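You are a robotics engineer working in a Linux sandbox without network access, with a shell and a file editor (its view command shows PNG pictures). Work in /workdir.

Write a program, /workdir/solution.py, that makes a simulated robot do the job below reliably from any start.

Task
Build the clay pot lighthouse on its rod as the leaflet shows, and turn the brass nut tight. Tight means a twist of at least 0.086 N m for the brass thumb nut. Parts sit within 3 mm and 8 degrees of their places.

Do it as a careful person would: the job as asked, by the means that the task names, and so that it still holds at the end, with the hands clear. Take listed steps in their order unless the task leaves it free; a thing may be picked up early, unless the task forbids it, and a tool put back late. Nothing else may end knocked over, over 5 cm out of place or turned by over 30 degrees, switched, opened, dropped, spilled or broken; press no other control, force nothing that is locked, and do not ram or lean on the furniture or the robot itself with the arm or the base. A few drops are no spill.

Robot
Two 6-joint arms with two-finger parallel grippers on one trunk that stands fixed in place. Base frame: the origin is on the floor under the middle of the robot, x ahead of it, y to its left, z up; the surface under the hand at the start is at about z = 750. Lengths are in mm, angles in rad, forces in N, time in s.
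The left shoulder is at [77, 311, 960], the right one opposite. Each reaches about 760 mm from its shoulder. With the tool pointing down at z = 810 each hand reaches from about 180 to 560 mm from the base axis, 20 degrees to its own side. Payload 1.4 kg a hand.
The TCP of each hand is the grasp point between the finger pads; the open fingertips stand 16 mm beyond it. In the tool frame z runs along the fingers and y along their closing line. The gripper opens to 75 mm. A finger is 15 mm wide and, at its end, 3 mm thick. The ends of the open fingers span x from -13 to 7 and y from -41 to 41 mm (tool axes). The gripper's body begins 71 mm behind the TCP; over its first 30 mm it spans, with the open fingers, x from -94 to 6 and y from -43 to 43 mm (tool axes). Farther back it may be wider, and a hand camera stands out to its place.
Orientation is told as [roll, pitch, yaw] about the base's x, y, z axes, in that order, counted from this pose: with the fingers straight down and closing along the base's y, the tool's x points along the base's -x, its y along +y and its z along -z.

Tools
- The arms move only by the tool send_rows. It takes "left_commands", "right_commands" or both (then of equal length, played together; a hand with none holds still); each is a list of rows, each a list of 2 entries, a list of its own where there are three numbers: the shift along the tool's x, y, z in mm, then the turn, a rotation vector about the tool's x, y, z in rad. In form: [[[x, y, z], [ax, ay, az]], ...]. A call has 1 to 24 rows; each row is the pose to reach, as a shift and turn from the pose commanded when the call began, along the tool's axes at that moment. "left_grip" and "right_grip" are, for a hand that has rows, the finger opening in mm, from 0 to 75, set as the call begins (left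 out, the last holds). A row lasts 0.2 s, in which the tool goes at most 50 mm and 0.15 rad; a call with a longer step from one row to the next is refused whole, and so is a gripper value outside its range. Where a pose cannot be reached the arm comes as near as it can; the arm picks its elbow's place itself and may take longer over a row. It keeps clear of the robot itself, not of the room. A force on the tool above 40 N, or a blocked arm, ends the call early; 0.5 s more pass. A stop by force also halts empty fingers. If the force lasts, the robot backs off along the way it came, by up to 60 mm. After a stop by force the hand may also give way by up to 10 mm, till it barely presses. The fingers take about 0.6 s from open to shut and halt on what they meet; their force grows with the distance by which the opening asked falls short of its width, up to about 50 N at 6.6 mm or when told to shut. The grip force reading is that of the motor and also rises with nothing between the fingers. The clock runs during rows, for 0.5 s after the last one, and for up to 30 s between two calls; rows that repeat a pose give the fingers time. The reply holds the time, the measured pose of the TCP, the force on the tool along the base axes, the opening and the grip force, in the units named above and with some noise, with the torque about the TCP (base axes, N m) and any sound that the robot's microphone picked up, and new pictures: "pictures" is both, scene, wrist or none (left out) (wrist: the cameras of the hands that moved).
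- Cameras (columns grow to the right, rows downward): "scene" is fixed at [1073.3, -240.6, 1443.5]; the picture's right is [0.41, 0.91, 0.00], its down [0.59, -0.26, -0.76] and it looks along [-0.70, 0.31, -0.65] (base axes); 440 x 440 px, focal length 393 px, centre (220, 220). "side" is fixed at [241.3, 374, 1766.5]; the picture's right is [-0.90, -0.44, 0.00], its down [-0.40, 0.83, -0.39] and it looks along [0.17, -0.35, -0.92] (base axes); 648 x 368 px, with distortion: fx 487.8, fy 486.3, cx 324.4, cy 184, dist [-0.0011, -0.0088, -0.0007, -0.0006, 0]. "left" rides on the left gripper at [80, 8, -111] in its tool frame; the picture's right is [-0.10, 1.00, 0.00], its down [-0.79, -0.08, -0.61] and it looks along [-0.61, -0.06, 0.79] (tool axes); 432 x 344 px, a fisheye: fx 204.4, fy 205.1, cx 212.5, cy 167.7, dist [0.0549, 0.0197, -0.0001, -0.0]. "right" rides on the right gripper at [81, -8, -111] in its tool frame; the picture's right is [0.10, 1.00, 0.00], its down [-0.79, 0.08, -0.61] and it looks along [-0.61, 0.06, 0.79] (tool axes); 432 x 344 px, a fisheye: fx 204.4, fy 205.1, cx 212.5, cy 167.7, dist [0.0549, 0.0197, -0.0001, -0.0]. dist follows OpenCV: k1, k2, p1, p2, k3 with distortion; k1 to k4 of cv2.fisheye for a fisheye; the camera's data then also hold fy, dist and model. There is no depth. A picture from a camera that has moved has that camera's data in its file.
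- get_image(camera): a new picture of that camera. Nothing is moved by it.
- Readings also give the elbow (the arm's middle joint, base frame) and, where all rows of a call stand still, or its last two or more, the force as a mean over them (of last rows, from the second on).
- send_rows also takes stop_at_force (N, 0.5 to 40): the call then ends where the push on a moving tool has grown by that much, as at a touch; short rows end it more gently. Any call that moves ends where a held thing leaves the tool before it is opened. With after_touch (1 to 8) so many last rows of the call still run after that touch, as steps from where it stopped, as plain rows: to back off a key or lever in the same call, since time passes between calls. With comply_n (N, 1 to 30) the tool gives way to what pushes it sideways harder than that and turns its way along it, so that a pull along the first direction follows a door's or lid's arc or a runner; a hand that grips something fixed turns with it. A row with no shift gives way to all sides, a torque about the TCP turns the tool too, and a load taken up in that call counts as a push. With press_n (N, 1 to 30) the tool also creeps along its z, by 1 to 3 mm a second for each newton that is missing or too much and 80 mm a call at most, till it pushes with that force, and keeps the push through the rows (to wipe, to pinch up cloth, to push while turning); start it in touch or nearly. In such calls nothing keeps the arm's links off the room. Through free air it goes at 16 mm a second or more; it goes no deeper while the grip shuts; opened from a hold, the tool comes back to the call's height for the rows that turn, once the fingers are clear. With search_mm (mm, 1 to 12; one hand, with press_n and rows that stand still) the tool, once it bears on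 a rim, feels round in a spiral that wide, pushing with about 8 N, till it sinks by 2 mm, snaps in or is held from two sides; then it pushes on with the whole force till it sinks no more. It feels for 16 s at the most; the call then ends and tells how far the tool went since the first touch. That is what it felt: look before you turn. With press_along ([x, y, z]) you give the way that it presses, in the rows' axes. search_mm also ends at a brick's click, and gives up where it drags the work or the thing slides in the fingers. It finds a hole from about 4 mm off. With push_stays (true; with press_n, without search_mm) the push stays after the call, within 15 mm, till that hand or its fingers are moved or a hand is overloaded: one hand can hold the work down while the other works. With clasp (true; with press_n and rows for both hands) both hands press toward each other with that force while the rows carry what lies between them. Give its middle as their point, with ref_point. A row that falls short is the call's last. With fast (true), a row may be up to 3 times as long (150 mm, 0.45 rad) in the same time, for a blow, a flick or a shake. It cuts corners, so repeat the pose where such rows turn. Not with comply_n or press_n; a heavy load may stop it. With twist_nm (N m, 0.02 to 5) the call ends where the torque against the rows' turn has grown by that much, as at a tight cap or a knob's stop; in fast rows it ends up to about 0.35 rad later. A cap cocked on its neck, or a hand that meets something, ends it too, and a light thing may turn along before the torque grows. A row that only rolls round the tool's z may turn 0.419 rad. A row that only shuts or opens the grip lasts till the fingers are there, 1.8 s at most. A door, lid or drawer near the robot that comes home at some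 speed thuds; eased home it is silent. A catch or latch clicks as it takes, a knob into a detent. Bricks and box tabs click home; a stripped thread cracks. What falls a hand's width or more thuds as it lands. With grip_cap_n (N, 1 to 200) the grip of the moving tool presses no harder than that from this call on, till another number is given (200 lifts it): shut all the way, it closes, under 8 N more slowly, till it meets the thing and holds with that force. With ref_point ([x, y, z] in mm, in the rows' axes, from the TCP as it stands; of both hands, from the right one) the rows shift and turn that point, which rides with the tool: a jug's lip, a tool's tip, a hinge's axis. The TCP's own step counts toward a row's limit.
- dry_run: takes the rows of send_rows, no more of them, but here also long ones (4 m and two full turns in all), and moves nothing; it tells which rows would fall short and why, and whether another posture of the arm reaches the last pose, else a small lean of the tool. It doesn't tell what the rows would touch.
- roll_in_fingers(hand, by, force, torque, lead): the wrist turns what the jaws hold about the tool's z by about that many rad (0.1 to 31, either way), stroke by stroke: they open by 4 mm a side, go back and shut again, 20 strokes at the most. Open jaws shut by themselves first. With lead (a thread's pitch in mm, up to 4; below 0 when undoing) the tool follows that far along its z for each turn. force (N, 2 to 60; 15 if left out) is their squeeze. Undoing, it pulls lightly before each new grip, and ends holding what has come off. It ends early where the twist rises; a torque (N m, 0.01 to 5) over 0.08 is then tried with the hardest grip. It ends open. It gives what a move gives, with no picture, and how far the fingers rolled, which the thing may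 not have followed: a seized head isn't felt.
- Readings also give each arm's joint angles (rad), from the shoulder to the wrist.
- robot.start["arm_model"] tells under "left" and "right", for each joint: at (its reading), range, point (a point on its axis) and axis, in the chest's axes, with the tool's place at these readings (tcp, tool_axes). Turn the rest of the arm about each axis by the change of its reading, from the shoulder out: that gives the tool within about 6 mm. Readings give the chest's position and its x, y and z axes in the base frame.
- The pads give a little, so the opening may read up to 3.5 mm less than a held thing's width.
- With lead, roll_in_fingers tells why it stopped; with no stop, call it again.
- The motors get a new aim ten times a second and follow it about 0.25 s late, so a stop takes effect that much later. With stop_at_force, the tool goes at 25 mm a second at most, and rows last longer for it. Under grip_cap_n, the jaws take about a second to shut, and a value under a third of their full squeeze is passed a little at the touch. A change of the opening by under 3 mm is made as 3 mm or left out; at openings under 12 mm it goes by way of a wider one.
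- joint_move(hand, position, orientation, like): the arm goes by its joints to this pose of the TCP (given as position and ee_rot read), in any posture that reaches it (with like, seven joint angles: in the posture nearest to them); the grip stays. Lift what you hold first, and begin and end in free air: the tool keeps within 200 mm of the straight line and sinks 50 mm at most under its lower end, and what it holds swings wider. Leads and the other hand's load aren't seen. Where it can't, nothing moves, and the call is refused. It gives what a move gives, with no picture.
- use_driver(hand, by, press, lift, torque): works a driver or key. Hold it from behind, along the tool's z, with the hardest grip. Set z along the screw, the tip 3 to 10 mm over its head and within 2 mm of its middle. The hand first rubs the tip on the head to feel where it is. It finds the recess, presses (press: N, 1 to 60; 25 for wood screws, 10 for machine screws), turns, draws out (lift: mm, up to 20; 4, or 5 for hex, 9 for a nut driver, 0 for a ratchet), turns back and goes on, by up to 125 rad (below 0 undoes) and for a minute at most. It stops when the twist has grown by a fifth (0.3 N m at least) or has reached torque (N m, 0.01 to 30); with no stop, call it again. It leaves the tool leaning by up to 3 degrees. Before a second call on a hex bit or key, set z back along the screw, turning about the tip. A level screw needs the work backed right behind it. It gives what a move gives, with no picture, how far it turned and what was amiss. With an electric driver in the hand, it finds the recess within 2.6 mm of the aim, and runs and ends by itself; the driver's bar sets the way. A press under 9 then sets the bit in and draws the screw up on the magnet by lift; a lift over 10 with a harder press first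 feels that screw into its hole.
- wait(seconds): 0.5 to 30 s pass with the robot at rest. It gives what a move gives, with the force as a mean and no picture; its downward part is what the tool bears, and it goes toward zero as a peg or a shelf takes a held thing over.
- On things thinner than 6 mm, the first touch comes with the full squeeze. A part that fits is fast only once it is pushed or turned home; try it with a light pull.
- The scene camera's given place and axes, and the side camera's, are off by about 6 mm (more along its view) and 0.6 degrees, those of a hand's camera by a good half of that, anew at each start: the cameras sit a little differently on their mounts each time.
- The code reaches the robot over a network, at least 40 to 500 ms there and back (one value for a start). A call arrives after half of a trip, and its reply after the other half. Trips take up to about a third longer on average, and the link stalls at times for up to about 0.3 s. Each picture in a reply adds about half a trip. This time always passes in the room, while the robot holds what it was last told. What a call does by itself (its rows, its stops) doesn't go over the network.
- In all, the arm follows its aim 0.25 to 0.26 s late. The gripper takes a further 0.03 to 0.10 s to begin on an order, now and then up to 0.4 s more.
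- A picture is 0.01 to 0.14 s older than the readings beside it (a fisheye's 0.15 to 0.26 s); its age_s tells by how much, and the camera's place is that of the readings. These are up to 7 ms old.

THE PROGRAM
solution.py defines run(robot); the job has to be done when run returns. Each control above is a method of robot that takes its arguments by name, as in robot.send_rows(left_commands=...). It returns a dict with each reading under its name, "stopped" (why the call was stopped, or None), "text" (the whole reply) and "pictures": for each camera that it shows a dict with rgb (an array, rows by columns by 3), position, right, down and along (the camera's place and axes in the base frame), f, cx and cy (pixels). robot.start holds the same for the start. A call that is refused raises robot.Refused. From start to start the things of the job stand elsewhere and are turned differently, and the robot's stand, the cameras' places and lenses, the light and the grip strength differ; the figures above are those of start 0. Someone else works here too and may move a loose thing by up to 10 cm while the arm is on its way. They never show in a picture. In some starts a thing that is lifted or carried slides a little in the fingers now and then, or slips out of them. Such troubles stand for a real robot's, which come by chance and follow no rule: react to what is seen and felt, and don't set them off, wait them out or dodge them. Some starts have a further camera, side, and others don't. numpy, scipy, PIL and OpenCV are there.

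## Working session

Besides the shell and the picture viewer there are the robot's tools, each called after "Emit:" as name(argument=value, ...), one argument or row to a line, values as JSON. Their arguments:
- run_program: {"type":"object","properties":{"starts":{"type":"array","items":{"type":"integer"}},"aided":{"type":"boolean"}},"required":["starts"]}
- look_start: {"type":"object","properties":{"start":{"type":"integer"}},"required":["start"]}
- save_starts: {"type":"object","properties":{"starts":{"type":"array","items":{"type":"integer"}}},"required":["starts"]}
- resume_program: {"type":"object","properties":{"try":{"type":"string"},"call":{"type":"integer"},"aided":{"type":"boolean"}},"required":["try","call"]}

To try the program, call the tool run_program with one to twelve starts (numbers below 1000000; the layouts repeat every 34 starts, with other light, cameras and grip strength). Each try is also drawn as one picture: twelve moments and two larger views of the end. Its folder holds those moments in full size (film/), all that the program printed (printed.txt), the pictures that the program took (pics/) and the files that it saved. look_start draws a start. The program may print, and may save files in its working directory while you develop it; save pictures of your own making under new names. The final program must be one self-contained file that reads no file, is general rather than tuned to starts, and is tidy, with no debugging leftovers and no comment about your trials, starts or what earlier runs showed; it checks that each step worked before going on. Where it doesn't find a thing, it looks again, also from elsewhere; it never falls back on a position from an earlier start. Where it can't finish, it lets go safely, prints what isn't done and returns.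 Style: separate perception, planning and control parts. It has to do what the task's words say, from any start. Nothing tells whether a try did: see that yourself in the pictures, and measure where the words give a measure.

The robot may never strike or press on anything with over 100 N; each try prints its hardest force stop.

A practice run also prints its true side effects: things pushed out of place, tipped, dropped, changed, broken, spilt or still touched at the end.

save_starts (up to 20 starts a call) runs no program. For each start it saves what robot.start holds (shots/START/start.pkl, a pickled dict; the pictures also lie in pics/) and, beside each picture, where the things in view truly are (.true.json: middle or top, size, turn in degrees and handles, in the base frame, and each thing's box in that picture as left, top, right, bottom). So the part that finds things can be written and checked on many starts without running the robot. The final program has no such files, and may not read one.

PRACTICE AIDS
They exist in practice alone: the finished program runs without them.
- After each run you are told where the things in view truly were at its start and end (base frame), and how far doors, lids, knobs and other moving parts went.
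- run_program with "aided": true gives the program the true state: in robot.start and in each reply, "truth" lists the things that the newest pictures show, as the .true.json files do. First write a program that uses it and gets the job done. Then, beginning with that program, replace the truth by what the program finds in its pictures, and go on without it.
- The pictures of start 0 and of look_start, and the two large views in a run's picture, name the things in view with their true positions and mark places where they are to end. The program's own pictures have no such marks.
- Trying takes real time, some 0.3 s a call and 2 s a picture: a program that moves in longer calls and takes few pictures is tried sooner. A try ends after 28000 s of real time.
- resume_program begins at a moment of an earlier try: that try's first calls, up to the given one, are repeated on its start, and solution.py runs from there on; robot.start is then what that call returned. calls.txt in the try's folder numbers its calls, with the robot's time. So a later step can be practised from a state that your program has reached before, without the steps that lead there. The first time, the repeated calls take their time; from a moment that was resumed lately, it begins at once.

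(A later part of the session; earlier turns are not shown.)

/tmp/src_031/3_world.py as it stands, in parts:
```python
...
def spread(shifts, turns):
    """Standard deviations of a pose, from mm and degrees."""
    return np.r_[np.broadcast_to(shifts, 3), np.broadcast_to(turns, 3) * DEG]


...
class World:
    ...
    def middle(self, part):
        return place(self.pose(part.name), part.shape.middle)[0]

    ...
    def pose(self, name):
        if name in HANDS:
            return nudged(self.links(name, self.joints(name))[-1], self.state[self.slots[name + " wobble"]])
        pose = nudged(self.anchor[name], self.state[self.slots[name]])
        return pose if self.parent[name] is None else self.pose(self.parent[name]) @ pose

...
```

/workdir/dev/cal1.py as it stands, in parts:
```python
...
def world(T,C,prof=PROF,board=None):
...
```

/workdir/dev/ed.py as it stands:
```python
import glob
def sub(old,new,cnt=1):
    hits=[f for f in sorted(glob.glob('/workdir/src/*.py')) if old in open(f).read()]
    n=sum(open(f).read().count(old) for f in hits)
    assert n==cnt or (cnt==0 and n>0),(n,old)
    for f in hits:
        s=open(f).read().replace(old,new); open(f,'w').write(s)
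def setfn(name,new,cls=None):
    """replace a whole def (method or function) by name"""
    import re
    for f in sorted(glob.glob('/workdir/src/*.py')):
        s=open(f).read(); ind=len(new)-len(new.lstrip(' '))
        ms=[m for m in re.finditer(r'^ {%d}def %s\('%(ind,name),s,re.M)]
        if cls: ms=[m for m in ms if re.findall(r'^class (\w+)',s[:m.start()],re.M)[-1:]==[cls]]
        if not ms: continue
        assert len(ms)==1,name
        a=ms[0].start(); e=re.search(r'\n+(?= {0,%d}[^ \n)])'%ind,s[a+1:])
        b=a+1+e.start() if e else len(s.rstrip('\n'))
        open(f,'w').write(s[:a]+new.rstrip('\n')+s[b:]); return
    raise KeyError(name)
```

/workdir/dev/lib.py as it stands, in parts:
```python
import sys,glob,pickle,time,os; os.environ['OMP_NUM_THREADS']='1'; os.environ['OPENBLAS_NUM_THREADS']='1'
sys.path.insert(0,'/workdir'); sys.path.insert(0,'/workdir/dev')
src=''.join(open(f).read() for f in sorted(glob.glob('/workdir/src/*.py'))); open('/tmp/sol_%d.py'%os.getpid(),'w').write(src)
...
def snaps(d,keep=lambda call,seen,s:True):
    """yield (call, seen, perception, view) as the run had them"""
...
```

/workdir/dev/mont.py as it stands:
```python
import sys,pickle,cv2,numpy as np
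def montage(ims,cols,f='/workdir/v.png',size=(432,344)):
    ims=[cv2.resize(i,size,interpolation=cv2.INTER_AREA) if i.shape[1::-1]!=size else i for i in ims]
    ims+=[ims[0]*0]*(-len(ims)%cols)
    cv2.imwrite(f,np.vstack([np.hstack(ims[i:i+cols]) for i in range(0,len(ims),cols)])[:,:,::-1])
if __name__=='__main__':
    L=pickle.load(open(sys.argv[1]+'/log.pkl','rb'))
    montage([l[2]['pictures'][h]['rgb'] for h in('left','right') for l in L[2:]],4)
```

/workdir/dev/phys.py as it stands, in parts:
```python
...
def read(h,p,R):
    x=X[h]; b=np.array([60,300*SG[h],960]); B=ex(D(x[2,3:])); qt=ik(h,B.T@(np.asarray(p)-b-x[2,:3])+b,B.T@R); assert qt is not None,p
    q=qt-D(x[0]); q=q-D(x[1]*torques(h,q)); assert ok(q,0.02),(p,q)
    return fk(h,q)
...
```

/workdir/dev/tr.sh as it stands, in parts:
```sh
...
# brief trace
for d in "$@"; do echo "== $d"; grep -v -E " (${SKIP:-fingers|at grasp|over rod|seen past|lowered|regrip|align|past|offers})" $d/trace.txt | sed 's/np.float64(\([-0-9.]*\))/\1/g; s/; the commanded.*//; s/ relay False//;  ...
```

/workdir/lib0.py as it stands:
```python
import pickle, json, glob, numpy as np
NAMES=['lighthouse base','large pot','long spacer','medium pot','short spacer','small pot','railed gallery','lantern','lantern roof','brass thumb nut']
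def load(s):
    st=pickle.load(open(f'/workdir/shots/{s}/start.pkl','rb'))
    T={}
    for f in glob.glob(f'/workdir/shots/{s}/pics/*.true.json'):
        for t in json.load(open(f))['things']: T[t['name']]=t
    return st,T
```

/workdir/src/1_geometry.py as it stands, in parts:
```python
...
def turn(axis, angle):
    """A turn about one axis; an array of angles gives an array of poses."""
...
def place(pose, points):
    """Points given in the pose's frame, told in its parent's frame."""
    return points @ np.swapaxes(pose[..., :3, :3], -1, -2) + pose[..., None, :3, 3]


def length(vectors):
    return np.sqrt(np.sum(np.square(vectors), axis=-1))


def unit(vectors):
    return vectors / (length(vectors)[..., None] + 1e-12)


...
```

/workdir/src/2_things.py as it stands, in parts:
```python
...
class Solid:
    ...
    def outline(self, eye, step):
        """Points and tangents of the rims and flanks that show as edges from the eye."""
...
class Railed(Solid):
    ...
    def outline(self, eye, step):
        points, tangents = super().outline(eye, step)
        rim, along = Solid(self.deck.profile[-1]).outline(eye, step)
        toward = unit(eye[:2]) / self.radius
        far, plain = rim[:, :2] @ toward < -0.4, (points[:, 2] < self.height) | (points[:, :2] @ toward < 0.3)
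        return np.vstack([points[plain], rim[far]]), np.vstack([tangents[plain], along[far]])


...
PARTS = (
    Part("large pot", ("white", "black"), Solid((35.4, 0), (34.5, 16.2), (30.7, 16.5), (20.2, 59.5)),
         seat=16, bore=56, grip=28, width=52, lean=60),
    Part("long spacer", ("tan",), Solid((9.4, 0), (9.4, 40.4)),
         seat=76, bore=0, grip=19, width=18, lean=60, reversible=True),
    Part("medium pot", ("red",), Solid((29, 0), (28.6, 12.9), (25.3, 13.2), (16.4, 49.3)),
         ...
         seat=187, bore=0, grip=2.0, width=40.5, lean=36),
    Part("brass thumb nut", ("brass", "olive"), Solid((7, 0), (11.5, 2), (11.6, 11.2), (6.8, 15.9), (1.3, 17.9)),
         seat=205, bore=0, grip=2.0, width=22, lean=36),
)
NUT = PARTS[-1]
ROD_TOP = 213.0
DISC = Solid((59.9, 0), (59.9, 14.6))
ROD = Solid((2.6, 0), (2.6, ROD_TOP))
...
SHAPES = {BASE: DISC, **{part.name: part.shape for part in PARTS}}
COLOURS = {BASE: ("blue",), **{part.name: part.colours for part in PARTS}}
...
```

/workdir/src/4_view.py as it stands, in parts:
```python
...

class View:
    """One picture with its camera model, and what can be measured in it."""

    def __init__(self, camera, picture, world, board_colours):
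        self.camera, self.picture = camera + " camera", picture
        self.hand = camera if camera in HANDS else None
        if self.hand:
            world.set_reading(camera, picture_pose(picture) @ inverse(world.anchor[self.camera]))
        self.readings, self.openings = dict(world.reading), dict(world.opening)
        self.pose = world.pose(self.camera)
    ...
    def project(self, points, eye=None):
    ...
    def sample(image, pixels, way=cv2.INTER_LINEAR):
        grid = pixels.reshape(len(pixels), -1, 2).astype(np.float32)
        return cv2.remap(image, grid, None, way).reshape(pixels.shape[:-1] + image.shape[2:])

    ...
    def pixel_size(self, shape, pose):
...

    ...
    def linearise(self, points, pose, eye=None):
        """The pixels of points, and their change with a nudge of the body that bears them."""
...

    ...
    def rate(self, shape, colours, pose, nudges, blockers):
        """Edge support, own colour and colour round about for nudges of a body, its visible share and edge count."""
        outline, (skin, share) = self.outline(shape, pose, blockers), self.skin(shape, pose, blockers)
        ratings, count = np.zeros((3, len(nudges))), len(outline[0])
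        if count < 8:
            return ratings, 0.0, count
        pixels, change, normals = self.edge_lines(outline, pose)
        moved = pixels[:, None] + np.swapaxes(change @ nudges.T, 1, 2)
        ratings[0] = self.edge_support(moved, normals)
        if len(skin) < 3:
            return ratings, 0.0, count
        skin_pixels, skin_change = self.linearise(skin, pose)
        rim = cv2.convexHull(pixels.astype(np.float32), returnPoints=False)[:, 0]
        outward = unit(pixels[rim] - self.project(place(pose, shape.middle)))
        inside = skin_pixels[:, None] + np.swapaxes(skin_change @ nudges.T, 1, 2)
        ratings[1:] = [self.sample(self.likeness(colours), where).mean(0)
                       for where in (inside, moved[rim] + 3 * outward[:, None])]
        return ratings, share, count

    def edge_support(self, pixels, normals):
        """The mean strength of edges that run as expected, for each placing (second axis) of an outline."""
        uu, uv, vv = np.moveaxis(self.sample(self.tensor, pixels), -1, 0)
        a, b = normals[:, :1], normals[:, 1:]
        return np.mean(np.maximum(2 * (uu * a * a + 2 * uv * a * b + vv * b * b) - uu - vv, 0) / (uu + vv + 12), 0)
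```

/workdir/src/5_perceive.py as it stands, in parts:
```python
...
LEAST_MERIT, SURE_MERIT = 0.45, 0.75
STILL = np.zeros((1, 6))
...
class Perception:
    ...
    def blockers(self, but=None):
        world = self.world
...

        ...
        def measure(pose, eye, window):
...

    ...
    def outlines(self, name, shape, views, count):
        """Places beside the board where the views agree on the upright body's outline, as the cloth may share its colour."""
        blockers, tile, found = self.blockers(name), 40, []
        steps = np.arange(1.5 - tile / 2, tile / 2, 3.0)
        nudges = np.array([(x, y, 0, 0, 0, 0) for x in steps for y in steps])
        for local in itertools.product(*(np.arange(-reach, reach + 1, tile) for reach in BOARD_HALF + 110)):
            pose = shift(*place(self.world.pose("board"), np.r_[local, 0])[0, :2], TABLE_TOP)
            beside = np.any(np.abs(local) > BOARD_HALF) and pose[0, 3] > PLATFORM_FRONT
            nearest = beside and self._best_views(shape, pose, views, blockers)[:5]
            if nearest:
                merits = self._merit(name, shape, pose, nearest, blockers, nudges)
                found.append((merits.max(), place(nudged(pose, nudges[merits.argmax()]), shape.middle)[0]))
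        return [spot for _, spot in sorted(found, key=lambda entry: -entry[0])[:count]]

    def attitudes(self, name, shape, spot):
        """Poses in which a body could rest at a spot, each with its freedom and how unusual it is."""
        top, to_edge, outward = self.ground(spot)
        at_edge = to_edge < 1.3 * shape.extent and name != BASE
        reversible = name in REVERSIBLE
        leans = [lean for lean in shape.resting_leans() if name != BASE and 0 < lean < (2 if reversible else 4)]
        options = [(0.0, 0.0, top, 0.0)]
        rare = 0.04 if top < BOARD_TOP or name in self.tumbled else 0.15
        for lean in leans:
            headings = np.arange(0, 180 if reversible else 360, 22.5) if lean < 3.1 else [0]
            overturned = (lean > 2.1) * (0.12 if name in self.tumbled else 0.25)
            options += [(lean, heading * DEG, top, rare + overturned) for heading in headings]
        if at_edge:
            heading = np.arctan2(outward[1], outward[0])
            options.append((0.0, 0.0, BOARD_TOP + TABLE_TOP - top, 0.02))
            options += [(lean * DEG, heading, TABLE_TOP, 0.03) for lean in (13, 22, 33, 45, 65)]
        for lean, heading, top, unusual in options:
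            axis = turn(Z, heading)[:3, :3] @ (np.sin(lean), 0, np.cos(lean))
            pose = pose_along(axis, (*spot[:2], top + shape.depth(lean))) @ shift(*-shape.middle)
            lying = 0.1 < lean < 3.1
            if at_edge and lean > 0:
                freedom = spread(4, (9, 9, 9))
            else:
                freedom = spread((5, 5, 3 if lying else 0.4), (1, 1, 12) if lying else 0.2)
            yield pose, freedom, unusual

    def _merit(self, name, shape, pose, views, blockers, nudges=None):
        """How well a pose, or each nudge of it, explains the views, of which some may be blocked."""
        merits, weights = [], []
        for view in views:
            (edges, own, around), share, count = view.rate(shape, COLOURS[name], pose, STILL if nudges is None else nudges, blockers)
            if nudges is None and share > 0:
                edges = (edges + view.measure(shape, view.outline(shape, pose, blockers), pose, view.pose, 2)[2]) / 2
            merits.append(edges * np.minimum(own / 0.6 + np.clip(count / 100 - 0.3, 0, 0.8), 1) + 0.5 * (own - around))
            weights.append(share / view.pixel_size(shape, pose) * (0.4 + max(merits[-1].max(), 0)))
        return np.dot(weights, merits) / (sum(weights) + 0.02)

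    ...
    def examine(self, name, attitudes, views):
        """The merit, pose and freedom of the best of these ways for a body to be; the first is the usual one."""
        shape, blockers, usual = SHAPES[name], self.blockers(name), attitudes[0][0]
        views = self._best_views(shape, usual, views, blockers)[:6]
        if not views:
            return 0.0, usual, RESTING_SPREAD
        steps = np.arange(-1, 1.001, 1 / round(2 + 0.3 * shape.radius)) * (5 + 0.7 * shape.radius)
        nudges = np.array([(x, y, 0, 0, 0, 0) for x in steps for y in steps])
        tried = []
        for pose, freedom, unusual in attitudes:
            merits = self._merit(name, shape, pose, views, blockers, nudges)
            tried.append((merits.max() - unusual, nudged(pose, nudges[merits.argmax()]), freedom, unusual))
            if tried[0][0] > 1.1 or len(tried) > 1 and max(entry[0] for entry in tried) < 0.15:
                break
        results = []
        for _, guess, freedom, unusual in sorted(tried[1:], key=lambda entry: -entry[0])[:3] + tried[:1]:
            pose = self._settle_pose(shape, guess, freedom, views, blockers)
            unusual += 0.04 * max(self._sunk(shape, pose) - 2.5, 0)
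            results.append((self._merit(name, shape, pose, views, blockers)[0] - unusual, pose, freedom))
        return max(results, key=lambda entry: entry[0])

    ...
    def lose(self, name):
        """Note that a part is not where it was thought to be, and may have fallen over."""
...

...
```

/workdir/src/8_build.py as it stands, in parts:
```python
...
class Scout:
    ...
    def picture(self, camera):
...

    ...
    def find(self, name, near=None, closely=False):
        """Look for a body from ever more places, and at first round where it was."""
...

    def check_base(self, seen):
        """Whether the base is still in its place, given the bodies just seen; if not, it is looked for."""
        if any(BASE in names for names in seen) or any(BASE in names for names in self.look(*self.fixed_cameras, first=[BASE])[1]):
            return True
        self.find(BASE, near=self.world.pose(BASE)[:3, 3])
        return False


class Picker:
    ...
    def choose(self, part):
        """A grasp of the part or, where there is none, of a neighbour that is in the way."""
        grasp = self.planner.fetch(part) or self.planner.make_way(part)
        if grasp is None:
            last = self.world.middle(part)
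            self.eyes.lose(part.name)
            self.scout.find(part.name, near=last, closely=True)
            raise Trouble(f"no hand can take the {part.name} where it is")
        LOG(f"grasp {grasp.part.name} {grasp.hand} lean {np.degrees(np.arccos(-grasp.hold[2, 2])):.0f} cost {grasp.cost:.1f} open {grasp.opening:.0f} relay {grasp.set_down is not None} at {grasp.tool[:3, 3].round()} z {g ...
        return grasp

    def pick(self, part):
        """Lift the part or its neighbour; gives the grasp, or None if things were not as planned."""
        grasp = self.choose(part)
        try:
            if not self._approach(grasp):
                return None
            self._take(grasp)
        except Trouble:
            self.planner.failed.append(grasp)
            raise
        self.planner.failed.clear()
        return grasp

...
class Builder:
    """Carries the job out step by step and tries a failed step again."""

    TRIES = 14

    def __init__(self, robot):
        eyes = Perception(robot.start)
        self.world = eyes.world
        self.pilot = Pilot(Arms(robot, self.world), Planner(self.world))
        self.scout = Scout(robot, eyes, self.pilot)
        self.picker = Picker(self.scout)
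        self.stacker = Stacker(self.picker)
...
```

View /workdir/v.png

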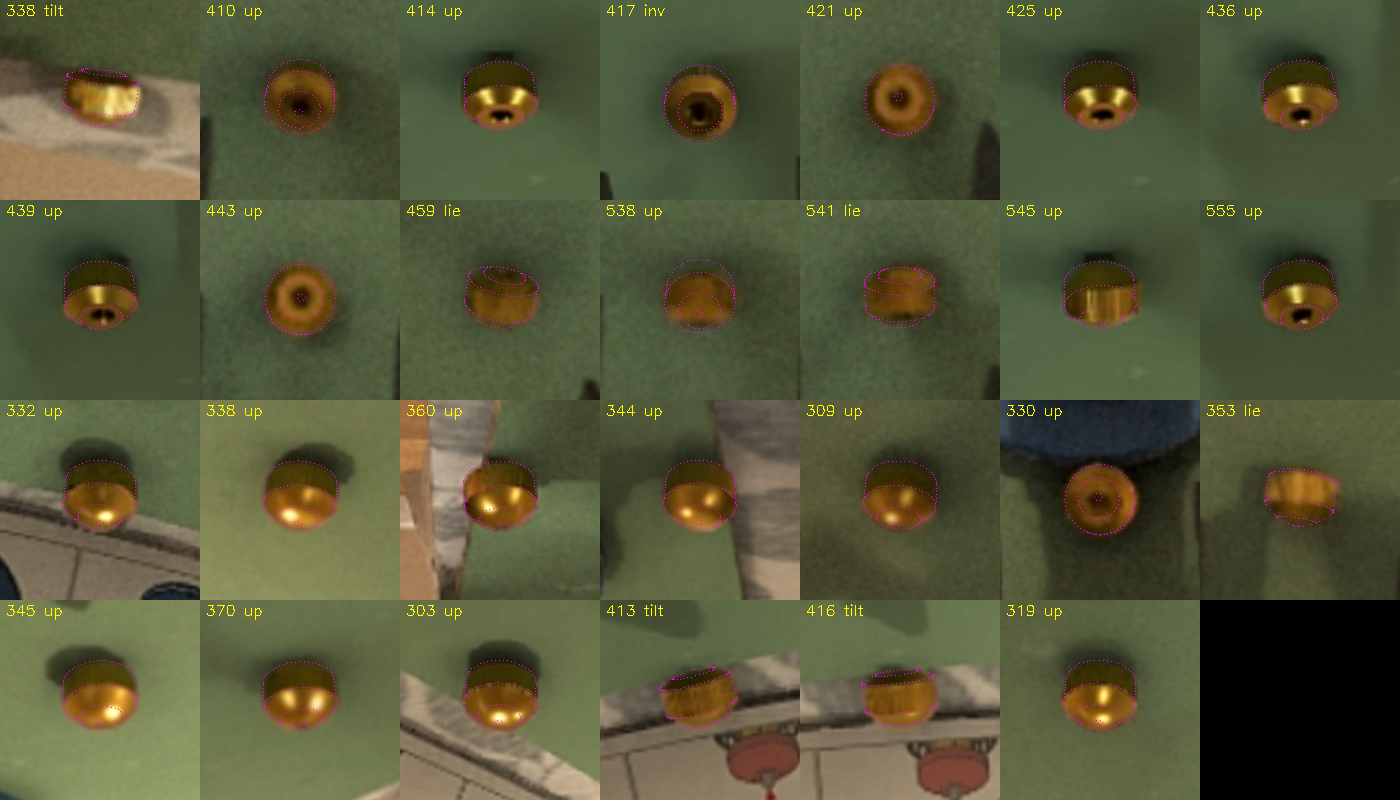

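```bash
cd /workdir && cat > /tmp/e4.py <<'EOF'
import sys; sys.path.insert(0,'/workdir/dev')
from ed import *
sub('''NUT = PARTS[-1]
''','''NUT = PARTS[-1]
NUT_MOUTH = np.vstack([(0, 0, 0.8), 5.8 * turn(Z, np.arange(8) * np.pi / 4)[:, :3, 0]])     # its hole, and round it
''')
sub('''    def edge_support(self, pixels, normals):''','''    def rate_hole(self, pose, nudges):
        """Credit for a dark spot where the nut's hole faces the camera, as its outline is much alike from all sides."""
        if unit(pose[:3, 3] - self.pose[:3, 3]) @ pose[:3, 2] < 0.3:
            return 0.0
        pixels, change = self.linearise(place(pose, NUT_MOUTH), pose)
        hole, *around = self.sample(self.tones, moved_by(nudges, pixels, change))[..., 2]
        return np.clip(0.6 * (np.quantile(around, 0.25, axis=0) - hole) - 0.1, -0.1, 0.3)

    def edge_support(self, pixels, normals):''')
sub('''moved = pixels[:, None] + np.swapaxes(change @ nudges.T, 1, 2)''','''moved = moved_by(nudges, pixels, change)''')
sub('''        skin_pixels, skin_change = self.linearise(skin, pose)
''','')
sub('''inside = skin_pixels[:, None] + np.swapaxes(skin_change @ nudges.T, 1, 2)''','''inside = moved_by(nudges, *self.linearise(skin, pose))''')
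sub('''class View:
''','''def moved_by(nudges, pixels, change):
    """The pixels of a body's points (first axis) for each nudge of it (second axis)."""
    return pixels[:, None] + np.swapaxes(change @ nudges.T, 1, 2)


class View:
''')
setfn('_merit','''    def _merit(self, shape, colours, pose, views, blockers, nudges=STILL):
        """How well a pose, or each nudge of it, explains the views, of which some may be blocked."""
        merits, weights = [], []
        for view in views:
            (edges, own, around), share, count = view.rate(shape, colours, pose, nudges, blockers)
            if nudges is STILL and share > 0:
                edges = (edges + view.measure(shape, view.outline(shape, pose, blockers), pose, view.pose, 2)[2]) / 2
            merit = edges * np.minimum(own / 0.6 + np.clip(count / 100 - 0.3, 0, 0.8), 1) + 0.5 * (own - around)
            merits.append(merit + (view.rate_hole(pose, nudges) if shape is NUT.shape else 0))
            weights.append(share / view.pixel_size(shape, pose) * (0.4 + max(merit.max(), 0)))
        return np.dot(weights, merits) / (sum(weights) + 0.02)
''')
sub('def _merit(self, shape, colours, pose','def _merit(self, name, pose')
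sub('''        merits, weights = [], []
        for view in views:
            (edges, own, around), share, count = view.rate(shape, colours, pose, nudges, blockers)''','''        shape, merits, weights = SHAPES[name], [], []
        for view in views:
            (edges, own, around), share, count = view.rate(shape, COLOURS[name], pose, nudges, blockers)''')
sub('self._merit(name, shape, ','self._merit(name, ',0)
EOF
python3 /tmp/e4.py; cat > dev/t_nut2.py <<'EOF'
exec(open('/workdir/dev/lib.py').read())
import re
n=NUT.name; ims=[]
GROUP={414:[410],417:[410,414],421:[414,417],425:[421],439:[436],443:[436,439],541:[538],545:[538,541],416:[413]}
for d in sys.argv[1:]:
    calls={}; kept={}
    for l in open(d+'/trace.txt'):
        m=re.match(r'(\d+)/\d+ confirm (brass.*) merit (\S+) near (\S+) axis \[(.*?)\] was .* off \[(.*)\]',l)
        if m: calls[int(m[1])]=(np.array(m[5].split(),float),np.array(m[6].split(),float))
    scene=None
    for call,seen,per,v in snaps(d,lambda c,s,_:c in calls or c+1 in calls):
        if call not in calls: scene=v; continue
        kept[call]=v
        for more in ([],[kept[c] for c in GROUP.get(call,[]) if c in kept])[:1+(call in GROUP)]:
            w=per.world; per.tumbled.add(n); mid=w.middle(NUT); bl=per.blockers(n); res={}
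            A=list(per.attitudes(n,NUT.shape,mid))
            for tag,lo,hi in (('up',.99,2),('tilt',.3,.99),('lie',-.3,.3),('cone',-.95,-.3),('inv',-2,-.95)):
                B=[a for a in A if lo<a[0][2,2]<hi]
                if B: res[tag]=per.examine(n,B,[v,scene]+more)
            best=max(res,key=lambda k:res[k][0]); r=per.examine(n,A,[v,scene]+more)
            print(d[-8:],call,len(more),'now',best,{k:round(r[0],2) for k,r in res.items()},(place(r[1],NUT.shape.middle)[0]).round(1),r[1][:3,2].round(2))
EOF
python3 dev/t_nut2.py runs/037_start1* runs/036_start12* 2>&1 | sed 's/np.float64//g' | tail -40
```

```text
start119 338 0 now tilt {'up': (0.76), 'tilt': (0.91), 'lie': (0.71), 'cone': (0.66), 'inv': (0.51)} [ 441.9 -276.   762.6] [ 0.06 -0.59  0.81]
start119 410 0 now inv {'up': (0.96), 'lie': (0.87), 'cone': (1.01), 'inv': (1.08)} [374.4 -47.1 767.9] [ 0. -0. -1.]
start119 414 0 now inv {'up': (1.03), 'lie': (0.88), 'cone': (1.04), 'inv': (1.21)} [374.7 -48.5 767.8] [ 0. -0. -1.]
start119 414 1 now inv {'up': (0.87), 'lie': (0.85), 'cone': (1.04), 'inv': (1.19)} [374.5 -47.8 767.8] [ 0. -0. -1.]
start119 417 0 now inv {'up': (0.97), 'lie': (0.9), 'cone': (1.09), 'inv': (1.19)} [374.5 -48.  767.9] [-0. -0. -1.]
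start119 417 2 now inv {'up': (0.88), 'lie': (0.82), 'cone': (1.05), 'inv': (1.19)} [374.5 -47.9 767.8] [ 0. -0. -1.]
start119 421 0 now inv {'up': (1.04), 'lie': (0.74), 'cone': (1.07), 'inv': (1.19)} [374.8 -48.2 767.9] [-0.  0. -1.]
start119 421 2 now inv {'up': (0.89), 'lie': (0.8), 'cone': (1.11), 'inv': (1.24)} [374.6 -48.2 767.8] [-0. -0. -1.]
start119 425 0 now inv {'up': (1.01), 'lie': (0.84), 'cone': (1.05), 'inv': (1.21)} [374.6 -48.2 767.8] [ 0. -0. -1.]
start119 425 1 now inv {'up': (0.92), 'lie': (0.83), 'cone': (1.09), 'inv': (1.28)} [374.7 -48.2 767.8] [ 0. -0. -1.]
start119 436 0 now inv {'up': (0.99), 'lie': (0.84), 'cone': (0.96), 'inv': (1.17)} [368.4 -42.8 767.8] [ 0. -0. -1.]
start119 439 0 now inv {'up': (0.98), 'lie': (0.82), 'cone': (0.95), 'inv': (1.14)} [368.6 -42.7 767.8] [ 0. -0. -1.]
start119 439 1 now inv {'up': (1.01), 'lie': (0.84), 'cone': (0.99), 'inv': (1.2)} [368.7 -42.8 767.6] [ 0. -0. -1.]
start119 443 0 now inv {'up': (1.07), 'lie': (0.78), 'cone': (1.1), 'inv': (1.24)} [368.1 -42.6 767.9] [ 0.  0. -1.]
start119 443 2 now inv {'up': (0.84), 'lie': (0.82), 'cone': (1.09), 'inv': (1.26)} [368.3 -42.7 767.7] [ 0.  0. -1.]
start119 459 0 now lie {'up': (0.86), 'lie': (0.94), 'cone': (0.64), 'inv': (0.64)} [397.2 -93.7 770. ] [-0.88 -0.47  0.  ]
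start119 538 0 now up {'up': (0.83), 'lie': (0.79), 'cone': (0.64), 'inv': (0.58)} [382.8 -55.  768. ] [ 0. -0.  1.]
start119 541 0 now up {'up': (0.86), 'lie': (0.86), 'cone': (0.62), 'inv': (0.64)} [382.6 -54.8 768. ] [ 0. -0.  1.]
start119 541 1 now up {'up': (0.86), 'lie': (0.81), 'cone': (0.62), 'inv': (0.62)} [382.7 -54.9 768. ] [ 0. -0.  1.]
start119 545 0 now up {'up': (0.9), 'lie': (0.78), 'cone': (0.66), 'inv': (0.76)} [385.2 -59.7 768. ] [-0. -0.  1.]
start119 545 2 now up {'up': (0.82), 'lie': (0.79), 'cone': (0.64), 'inv': (0.62)} [382.4 -54.6 768. ] [ 0. -0.  1.]
start119 555 0 now inv {'up': (0.98), 'lie': (0.83), 'cone': (1.0), 'inv': (1.18)} [376.4 -45.5 767.8] [ 0.  0. -1.]
start125 332 0 now up {'up': (0.95), 'tilt': (0.54), 'lie': (0.79), 'cone': (0.68), 'inv': (0.68)} [ 575.3 -169.8  767.9] [-0. -0.  1.]
start128 338 0 now up {'up': (1.02), 'lie': (0.82), 'cone': (0.66), 'inv': (0.64)} [360.2 150.  768.1] [-0.  0.  1.]
start132 360 0 now up {'up': (1.01), 'tilt': (0.7), 'lie': (0.84), 'cone': (0.69), 'inv': (0.75)} [ 246.4 -168.   768.1] [-0. -0.  1.]
start133 344 0 now up {'up': (1.0), 'tilt': (0.73), 'lie': (0.8), 'cone': (0.7), 'inv': (0.76)} [251.  93. 768.] [-0.  0.  1.]
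start135 309 0 now up {'up': (0.95), 'lie': (0.8), 'cone': (0.73), 'inv': (0.61)} [295.8 -88.3 768. ] [ 0. -0.  1.]
start135 330 0 now inv {'up': (0.93), 'lie': (0.74), 'cone': (1.13), 'inv': (1.14)} [436.8 -11.1 768. ] [ 0.  0. -1.]
start135 353 0 now lie {'up': (0.84), 'lie': (0.93), 'cone': (0.56), 'inv': (0.6)} [352.6 -73.6 769.5] [ 0.83 -0.56 -0.01]
start136 345 0 now up {'up': (1.05), 'lie': (0.87), 'cone': (0.72), 'inv': (0.7)} [439.9 216.9 768. ] [-0. -0.  1.]
start143 370 0 now up {'up': (1.04), 'lie': (0.85), 'cone': (0.7), 'inv': (0.76)} [ 536.3 -156.2  768. ] [ 0. -0.  1.]
start122 303 0 now up {'up': (1.01), 'lie': (0.81), 'cone': (0.71), 'inv': (0.69)} [569.9  19.3 768. ] [-0. -0.  1.]
start124 413 0 now tilt {'up': (0.71), 'tilt': (0.97), 'lie': (0.77), 'cone': (0.72), 'inv': (0.65)} [641.8  82.6 762.8] [0.66 0.02 0.75]
start124 416 0 now tilt {'up': (0.74), 'tilt': (0.96), 'lie': (0.82), 'cone': (0.7), 'inv': (0.62)} [641.3  82.5 762.8] [0.69 0.03 0.72]
start124 416 1 now tilt {'up': (0.77), 'tilt': (0.99), 'lie': (0.79), 'cone': (0.74), 'inv': (0.61)} [642.3  82.7 762.3] [0.67 0.04 0.74]
start126 319 0 now up {'up': (1.0), 'lie': (0.83), 'cone': (0.65), 'inv': (0.63)} [ 344.7 -185.4  768.1] [0. 0. 1.]
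```

```bash
cd /workdir && cat > /tmp/z.py <<'EOF'
exec(open('/workdir/dev/lib.py').read())
ims=[];px=370;R=18;n=NUT.name
for d,calls in (('runs/037_start119',(459,461,538,541,545,547)),('runs/037_start135',(353,355))):
  for call,seen,per,v in snaps(d,lambda c,s,_:c in calls):
    w=per.world; per.tumbled.add(n); mid=w.middle(NUT)
    B=[a for a in per.attitudes(n,NUT.shape,mid) if abs(a[0][2,2])<.3]; m,p,_=per.examine(n,B,[v]); c=place(p,NUT.shape.middle)[0]
    u=v.project(c[None])[0]; k=px/2/(R*v.picture['f']/length(c-v.pose[:3,3]))
    im=cv2.warpAffine(v.picture['rgb'],np.float32([[-k,0,px/2+k*u[0]],[0,-k,px/2+k*u[1]]]),(px,px),flags=cv2.INTER_LANCZOS4)
    im=(255*(im/255.)**0.6).astype(np.uint8)
    for q in (px/2-(v.project(place(p,v.outline(NUT.shape,p)[0]))-u)*k).astype(int): cv2.circle(im,tuple(map(int,q)),1,(255,0,255),-1)
    cv2.putText(im,'%d %.2f %s'%(call,m,p[:3,2].round(1)),(5,20),0,.6,(255,255,0),2); ims.append(im); print(call,c.round(1),unit(v.pose[:3,3]-c).round(2))
cv2.imwrite('v.png',np.vstack([np.hstack(ims[:4]),np.hstack(ims[4:8])])[...,::-1])
EOF
python3 /tmp/z.py; grep -n "brass" runs/037_start135/trace.txt | grep -v "over rod\|offers" | cut -c1-170
```

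```text
459 [397.2 -93.7 769.7] [-0.3  -0.24  0.92]
461 [401.2 -91.3 768.4] [-0.43 -0.27  0.86]
538 [381.6 -52.3 768.8] [-0.27  0.41  0.87]
541 [381.2 -52.6 768.9] [-0.17  0.36  0.92]
545 [381.7 -55.3 768.5] [-0.46  0.69  0.56]
547 [381.  -52.7 770.6] [-0.52  0.77  0.36]
353 [352.6 -73.6 769.5] [ 0.13 -0.12  0.99]
355 [353.2 -73.5 767.8] [ 0.06 -0.1   0.99]
115:306/440 grasp brass thumb nut right lean 40 cost 0.2 open 50 relay False at [295. -89. 780.] z [ 0.4  0.5 -0.8]
116:309/444 confirm brass thumb nut merit 0.91 near 0.85 axis [0. 0. 1.] was [-0.   -0.01  1.  ] off [ 1.3  1.5 -2.1]
121:325/465 found {'brass thumb nut': [[0.0, 0.0, -1.0], [437.4, -10.9, 775.8]]}
122:325/465 grasp brass thumb nut left lean 144 cost 30.4 open 50 relay True at [434. -14. 778.] z [ 0.5  0.4 -0.8]
123:330/483 confirm brass thumb nut merit 1.12 near 1.28 axis [ 0.06  0.05 -1.  ] was [ 0.  0. -1.] off [0.2 0.4 0.2]
126:340/501 set down brass thumb nut [[  0.9  -0.5   0. ]
128:349/513 grasp brass thumb nut right lean 52 cost 6.6 open 50 relay False at [364. -80. 777.] z [-0.5  0.3 -0.8]
129:353/521 confirm brass thumb nut merit 0.87 near 0.92 axis [ 0.87 -0.5   0.  ] was [ 0.86 -0.5   0.01] off [-0.4  0.3 -2.2]
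```

View /workdir/v.png

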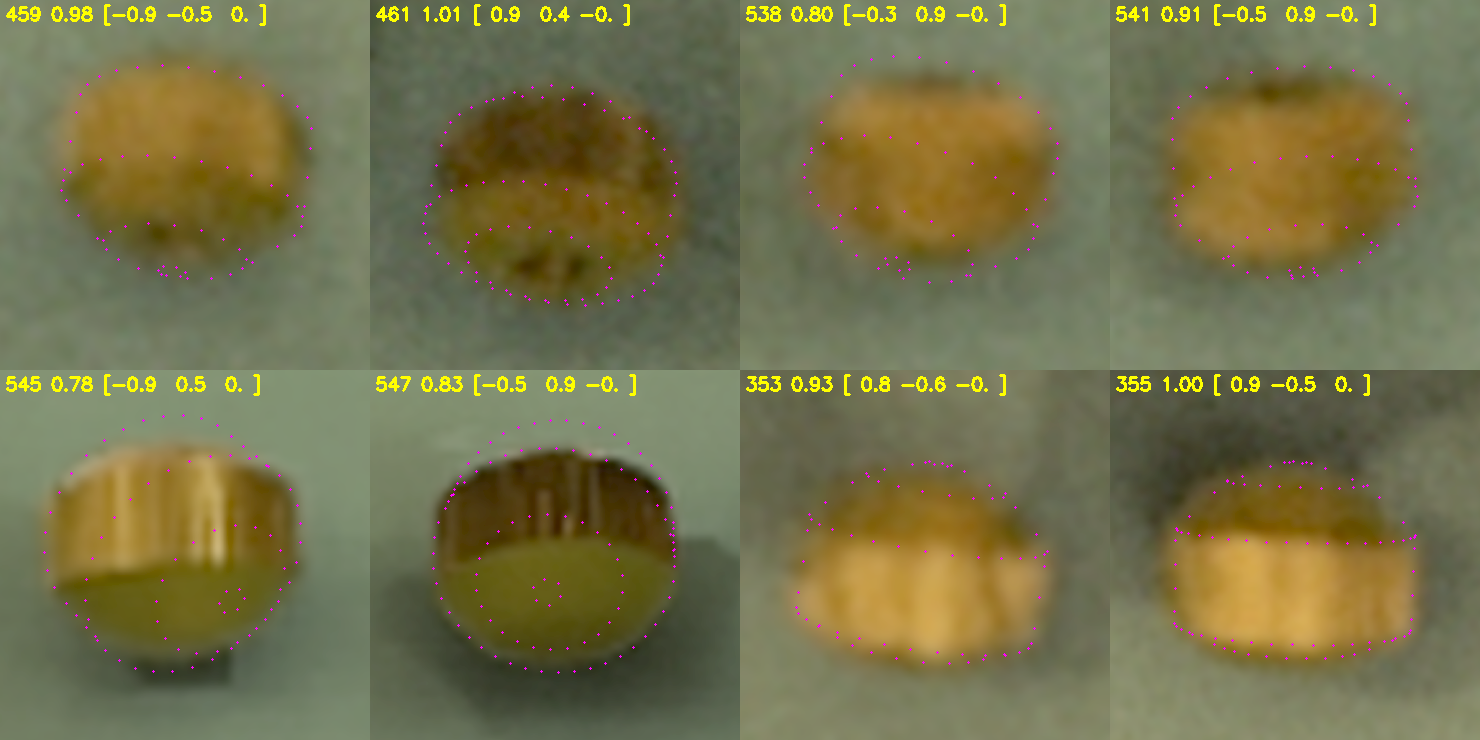

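```bash
cd /workdir && cat > /tmp/e5.py <<'EOF'
import sys; sys.path.insert(0,'/workdir/dev')
from ed import *
sub('(11.6, 11.2), (6.8, 15.9), (1.3, 17.9)','(11.6, 11.2), (6.5, 16.1), (1.3, 17.9)')
sub('- hole) - 0.1, -0.1, 0.3)','- hole) - 0.1, 0, 0.3)')
sub('''                freedom = spread((5, 5, 3 if lying else 0.4), (1, 1, 12) if lying else 0.2)
''','''                rocking = 7 if lean > 2.1 else 1
                freedom = spread((5, 5, 3), (rocking, rocking, 12)) if lying else spread((5, 5, 0.4), 0.2)
''')
EOF
python3 /tmp/e5.py; python3 dev/t_nut2.py runs/037_start1* runs/036_start12* 2>&1 | sed 's/np.float64//g' | tail -40
```

```text
start119 338 0 now tilt {'up': (0.73), 'tilt': (0.9), 'lie': (0.71), 'cone': (0.62), 'inv': (0.57)} [ 442.  -276.5  762.3] [ 0.06 -0.59  0.81]
start119 410 0 now inv {'up': (0.94), 'lie': (0.87), 'cone': (1.07), 'inv': (1.09)} [374.4 -47.1 767.9] [-0. -0. -1.]
start119 414 0 now inv {'up': (1.03), 'lie': (0.86), 'cone': (1.22), 'inv': (1.22)} [374.7 -48.6 767.8] [ 0. -0. -1.]
start119 414 1 now cone {'up': (0.86), 'lie': (0.85), 'cone': (1.19), 'inv': (1.19)} [374.4 -48.5 767.8] [-0.03 -0.08 -1.  ]
start119 417 0 now inv {'up': (0.96), 'lie': (0.91), 'cone': (1.12), 'inv': (1.2)} [374.5 -48.  767.9] [-0. -0. -1.]
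start119 417 2 now cone {'up': (0.87), 'lie': (0.85), 'cone': (1.2), 'inv': (1.2)} [374.4 -48.7 768. ] [-0.02 -0.09 -1.  ]
start119 421 0 now cone {'up': (1.02), 'lie': (0.8), 'cone': (1.22), 'inv': (1.2)} [374.2 -47.3 767.1] [-0.09  0.15 -0.98]
start119 421 2 now cone {'up': (0.87), 'lie': (0.86), 'cone': (1.25), 'inv': (1.25)} [374.6 -48.2 767.8] [-0. -0. -1.]
start119 425 0 now cone {'up': (1.0), 'lie': (0.84), 'cone': (1.21), 'inv': (1.21)} [375.7 -50.2 766.5] [-0.   -0.05 -1.  ]
start119 425 1 now inv {'up': (0.92), 'lie': (0.81), 'cone': (1.27), 'inv': (1.28)} [374.7 -48.2 767.8] [ 0. -0. -1.]
start119 436 0 now inv {'up': (0.99), 'lie': (0.84), 'cone': (1.16), 'inv': (1.17)} [368.4 -42.8 767.8] [ 0. -0. -1.]
start119 439 0 now cone {'up': (0.99), 'lie': (0.82), 'cone': (1.16), 'inv': (1.14)} [369.3 -42.7 766.9] [ 0.03  0.01 -1.  ]
start119 439 1 now cone {'up': (1.02), 'lie': (0.85), 'cone': (1.2), 'inv': (1.2)} [370.  -42.9 766.4] [ 0.01  0.   -1.  ]
start119 443 0 now cone {'up': (1.04), 'lie': (0.75), 'cone': (1.24), 'inv': (1.24)} [367.6 -42.3 767. ] [-0.06  0.04 -1.  ]
start119 443 2 now inv {'up': (0.81), 'lie': (0.81), 'cone': (1.25), 'inv': (1.26)} [368.3 -42.7 767.7] [ 0.  0. -1.]
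start119 459 0 now lie {'up': (0.86), 'lie': (0.95), 'cone': (0.76), 'inv': (0.74)} [400.3 -92.  770.4] [ 0.9   0.44 -0.02]
start119 538 0 now up {'up': (0.84), 'lie': (0.83), 'cone': (0.8), 'inv': (0.68)} [382.8 -55.  768. ] [ 0. -0.  1.]
start119 541 0 now lie {'up': (0.86), 'lie': (0.87), 'cone': (0.76), 'inv': (0.74)} [383.2 -56.1 769.2] [ 0.44 -0.9  -0.  ]
start119 541 1 now lie {'up': (0.85), 'lie': (0.86), 'cone': (0.73), 'inv': (0.72)} [383.3 -56.4 768.4] [ 0.4  -0.92 -0.01]
start119 545 0 now up {'up': (0.9), 'lie': (0.8), 'cone': (0.85), 'inv': (0.78)} [385.2 -59.6 768. ] [-0. -0.  1.]
start119 545 2 now cone {'up': (0.81), 'lie': (0.83), 'cone': (0.85), 'inv': (0.69)} [382.9 -56.1 768.7] [ 0.4  -0.92 -0.01]
start119 555 0 now cone {'up': (0.99), 'lie': (0.84), 'cone': (1.18), 'inv': (1.18)} [376.6 -45.4 767.6] [ 0.03  0.02 -1.  ]
start125 332 0 now up {'up': (0.96), 'tilt': (0.6), 'lie': (0.86), 'cone': (0.78), 'inv': (0.76)} [ 575.5 -169.8  767.9] [-0. -0.  1.]
start128 338 0 now up {'up': (1.03), 'lie': (0.84), 'cone': (0.82), 'inv': (0.73)} [360.1 149.9 768.1] [0. 0. 1.]
start132 360 0 now up {'up': (1.01), 'tilt': (0.7), 'lie': (0.88), 'cone': (0.77), 'inv': (0.82)} [ 246.5 -167.9  768.1] [-0. -0.  1.]
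start133 344 0 now up {'up': (1.0), 'tilt': (0.69), 'lie': (0.8), 'cone': (0.77), 'inv': (0.85)} [251.1  93.1 768. ] [0. 0. 1.]
start135 309 0 now up {'up': (0.96), 'lie': (0.82), 'cone': (0.76), 'inv': (0.71)} [296. -88. 768.] [ 0. -0.  1.]
start135 330 0 now cone {'up': (0.93), 'lie': (0.73), 'cone': (1.18), 'inv': (1.14)} [437.4  -9.9 768.4] [ 0.12  0.17 -0.98]
start135 353 0 now lie {'up': (0.84), 'lie': (0.95), 'cone': (0.75), 'inv': (0.7)} [352.4 -73.2 767.7] [ 0.88 -0.48 -0.01]
start136 345 0 now up {'up': (1.06), 'lie': (0.85), 'cone': (0.82), 'inv': (0.8)} [439.9 216.9 768. ] [-0. -0.  1.]
start143 370 0 now up {'up': (1.05), 'lie': (0.84), 'cone': (0.83), 'inv': (0.8)} [ 536.1 -156.   768. ] [ 0. -0.  1.]
start122 303 0 now up {'up': (1.01), 'lie': (0.89), 'cone': (0.81), 'inv': (0.79)} [569.8  19.2 768. ] [-0. -0.  1.]
start124 413 0 now tilt {'up': (0.73), 'tilt': (0.97), 'lie': (0.81), 'cone': (0.75), 'inv': (0.76)} [641.8  82.6 762.8] [0.66 0.02 0.75]
start124 416 0 now tilt {'up': (0.75), 'tilt': (0.96), 'lie': (0.81), 'cone': (0.74), 'inv': (0.71)} [641.2  82.5 762.8] [0.7  0.03 0.72]
start124 416 1 now tilt {'up': (0.78), 'tilt': (0.98), 'lie': (0.8), 'cone': (0.73), 'inv': (0.71)} [642.3  82.7 762.3] [0.67 0.04 0.74]
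start126 319 0 now up {'up': (1.01), 'lie': (0.86), 'cone': (0.81), 'inv': (0.73)} [ 344.9 -185.4  768.1] [0. 0. 1.]
```

```bash
cd /workdir && cat dev/t_survey.py; cat > /tmp/e6.py <<'EOF'
import sys; sys.path.insert(0,'/workdir/dev')
from ed import *
sub('''        results = []
        for _, guess, freedom, unusual in sorted(tried[1:], key=lambda entry: -entry[0])[:3] + tried[:1]:
''','''        ranked, results = sorted(tried[1:], key=lambda entry: -entry[0]), []
        leans = [round(entry[1][2, 2], 2) for entry in ranked]
        varied = [entry for k, entry in enumerate(ranked) if k < 2 or leans[k] not in leans[:k]]
        for _, guess, freedom, unusual in varied[:4] + tried[:1]:
''')
sub('''            overturned = (lean > 2.1) * (0.12 if name in self.tumbled else 0.25)
''','''            overturned = (lean > 2.1) * (0.25 if name not in self.tumbled else 0.06 if name == NUT.name else 0.12)
''')
sub('TRIES = 14','TRIES = 22')
sub('''        """Lift the part or its neighbour; gives the grasp, or None if things were not as planned."""
        grasp = self.choose(part)
''','''        """Lift the part or its neighbour; gives the grasp, or None if things were not as planned."""
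        if part.name in self.eyes.tumbled and not self.scout.overview:
            self.scout.inspect(part)
            return None
        grasp = self.choose(part)
''')
sub('''            last = self.world.middle(part)
            self.eyes.lose(part.name)
            self.scout.find(part.name, near=last, closely=True)
            raise''','''            self.scout.inspect(part)
            raise''')
sub('''    def check_base(self, seen):''','''    def inspect(self, part):
        """See anew from several sides how a part stands or lies."""
        last = self.world.middle(part)
        self.eyes.lose(part.name)
        self.find(part.name, near=last, closely=True)

    def check_base(self, seen):''')
EOF
python3 /tmp/e6.py; python3 dev/t_nut2.py runs/037_start119 runs/037_start13[35] 2>&1 | sed 's/np.float64//g' | tail -14
```

```text
exec(open('/workdir/dev/lib.py').read())
def redo(d,verbose=False):
    """repeat the survey's perception from a log"""
    L=load_log(d); st=L[0][2]; per=Perception(st); w=per.world; shots=[]; fixed=[c for c in st['pictures'] if c not in HANDS]
    for name,k,r in L[1:]:
        if 'left_position' in r and name!='get_image':
            for h in HANDS: w.set_reading(h,read_pose(r,h))
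        if name=='get_image':
            shots.append((k['camera'],r['pictures'][k['camera']],dict(w.reading)))
            if len(shots)>2*len(fixed) and k['camera']==fixed[-1]: break
    class R: start=st
    sc=Scout(R,per,None); first=iter(shots)
    def picture(c):
        c,p,rd=next(first)
        for h in HANDS: w.set_reading(h,rd[h])
        return p
    class P:
        class arms: line=lambda *a,**k:None
        planner=Planner(w)
    sc.pilot=P; sc.picture=picture; sc._look_round=lambda *a:list(first); sc.find=lambda *a,**k:None
    if verbose:
        fb=per.fit_board
        def fit_board(v):
            f=fb(v); b=w.pose('board'); print(v.camera[:5],round(f,2),b[:2,3].round(1),np.degrees(np.arctan2(b[1,0],b[0,0])).round(1),end=' | '); return f
        per.fit_board=fit_board
    sc.survey(); return per,sc
if __name__=='__main__':
    pass
    for d in sys.argv[1:]:
        per,sc=redo(d); T=load(int(d.split('start')[1])%34)[1]; w=per.world
        print(d,'board',(w.pose('board')[:2,3]-T['green project board']['centre'][:2]).round(1) if 'green project board' in T else '', report(w,T) if 'green project board' in T else '',flush=True)
start119 439 1 now cone {'up': (1.02), 'lie': (0.84), 'cone': (1.26), 'inv': (1.26)} [368.7 -42.8 767.6] [ 0. -0. -1.]
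start119 443 0 now cone {'up': (1.04), 'lie': (0.75), 'cone': (1.3), 'inv': (1.3)} [368.1 -42.6 767.9] [ 0.  0. -1.]
start119 443 2 now inv {'up': (0.81), 'lie': (0.81), 'cone': (1.31), 'inv': (1.32)} [368.3 -42.7 767.7] [ 0.  0. -1.]
start119 459 0 now lie {'up': (0.86), 'lie': (0.95), 'cone': (0.8), 'inv': (0.8)} [400.3 -92.  770.4] [ 0.9   0.44 -0.02]
start119 538 0 now cone {'up': (0.84), 'lie': (0.82), 'cone': (0.85), 'inv': (0.74)} [382.  -54.1 767.8] [-0.39  0.54 -0.75]
start119 541 0 now lie {'up': (0.86), 'lie': (0.87), 'cone': (0.82), 'inv': (0.8)} [383.2 -56.1 769.2] [ 0.44 -0.9  -0.  ]
start119 541 1 now lie {'up': (0.85), 'lie': (0.86), 'cone': (0.79), 'inv': (0.78)} [383.3 -56.4 768.4] [ 0.4  -0.92 -0.01]
start119 545 0 now up {'up': (0.9), 'lie': (0.8), 'cone': (0.84), 'inv': (0.84)} [385.2 -59.6 768. ] [-0. -0.  1.]
start119 545 2 now lie {'up': (0.81), 'lie': (0.83), 'cone': (0.82), 'inv': (0.75)} [382.9 -56.1 768.7] [ 0.4  -0.92 -0.01]
start119 555 0 now cone {'up': (0.99), 'lie': (0.84), 'cone': (1.24), 'inv': (1.24)} [376.6 -45.4 767.6] [ 0.03  0.02 -1.  ]
start133 344 0 now up {'up': (1.0), 'tilt': (0.69), 'lie': (0.79), 'cone': (0.83), 'inv': (0.91)} [251.1  93.1 768. ] [0. 0. 1.]
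start135 309 0 now up {'up': (0.96), 'lie': (0.82), 'cone': (0.82), 'inv': (0.77)} [296. -88. 768.] [ 0. -0.  1.]
start135 330 0 now cone {'up': (0.93), 'lie': (0.72), 'cone': (1.24), 'inv': (1.2)} [438.3 -10.2 767.6] [ 0.22  0.12 -0.97]
start135 353 0 now lie {'up': (0.84), 'lie': (0.95), 'cone': (0.81), 'inv': (0.76)} [352.4 -73.2 767.7] [ 0.88 -0.48 -0.01]
```

```bash
cd /workdir && cat > /tmp/e7.py <<'EOF'
import sys; sys.path.insert(0,'/workdir/dev')
from ed import *
sub('''        ranked, results = sorted(tried[1:], key=lambda entry: -entry[0]), []
        leans = [round(entry[1][2, 2], 2) for entry in ranked]
        varied = [entry for k, entry in enumerate(ranked) if k < 2 or leans[k] not in leans[:k]]
        for _, guess, freedom, unusual in varied[:4] + tried[:1]:
''','''        ranked, results = sorted(tried[1:], key=lambda entry: -entry[0]), []
        rivals = sum(entry[0] > max(ranked[0][0] - 0.15, LEAST_MERIT) for entry in ranked)
        for _, guess, freedom, unusual in ranked[:np.clip(rivals, 3, 20)] + tried[:1]:
''')
EOF
python3 /tmp/e7.py; time python3 dev/t_nut2.py runs/037_start119 runs/037_start13[35] 2>&1 | sed 's/np.float64//g' | tail -14
```

```text
start119 439 1 now cone {'up': (1.02), 'lie': (0.85), 'cone': (1.26), 'inv': (1.26)} [370.  -42.9 766.4] [ 0.01  0.   -1.  ]
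start119 443 0 now cone {'up': (1.04), 'lie': (0.78), 'cone': (1.3), 'inv': (1.3)} [367.6 -42.3 767. ] [-0.06  0.04 -1.  ]
start119 443 2 now inv {'up': (0.81), 'lie': (0.81), 'cone': (1.31), 'inv': (1.32)} [368.3 -42.7 767.7] [ 0.  0. -1.]
start119 459 0 now lie {'up': (0.86), 'lie': (0.95), 'cone': (0.87), 'inv': (0.8)} [400.3 -92.  770.4] [ 0.9   0.44 -0.02]
start119 538 0 now cone {'up': (0.84), 'lie': (0.83), 'cone': (0.86), 'inv': (0.74)} [382.  -53.9 768. ] [-0.34  0.59 -0.73]
start119 541 0 now cone {'up': (0.86), 'lie': (0.87), 'cone': (0.88), 'inv': (0.8)} [381.6 -53.6 767.4] [-0.42  0.56 -0.71]
start119 541 1 now cone {'up': (0.85), 'lie': (0.86), 'cone': (0.88), 'inv': (0.78)} [382.1 -54.2 766.2] [-0.42  0.56 -0.72]
start119 545 0 now cone {'up': (0.9), 'lie': (0.8), 'cone': (0.91), 'inv': (0.84)} [382.3 -54.8 767.8] [-0.42  0.58 -0.69]
start119 545 2 now cone {'up': (0.81), 'lie': (0.83), 'cone': (0.91), 'inv': (0.75)} [381.6 -53.2 768.8] [-0.36  0.58 -0.73]
start119 555 0 now cone {'up': (0.99), 'lie': (0.84), 'cone': (1.24), 'inv': (1.24)} [376.6 -45.4 767.6] [ 0.03  0.02 -1.  ]
start133 344 0 now up {'up': (1.0), 'tilt': (0.69), 'lie': (0.81), 'cone': (0.89), 'inv': (0.91)} [251.1  93.1 768. ] [0. 0. 1.]
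start135 309 0 now up {'up': (0.96), 'lie': (0.82), 'cone': (0.89), 'inv': (0.77)} [296. -88. 768.] [ 0. -0.  1.]
start135 330 0 now cone {'up': (0.93), 'lie': (0.73), 'cone': (1.25), 'inv': (1.2)} [437.5 -10.  768.5] [ 0.13  0.16 -0.98]
start135 353 0 now lie {'up': (0.84), 'lie': (0.95), 'cone': (0.81), 'inv': (0.76)} [352.4 -73.2 767.7] [ 0.88 -0.48 -0.01]
real	0m44.510s
user	0m44.035s
sys	0m0.147s
```

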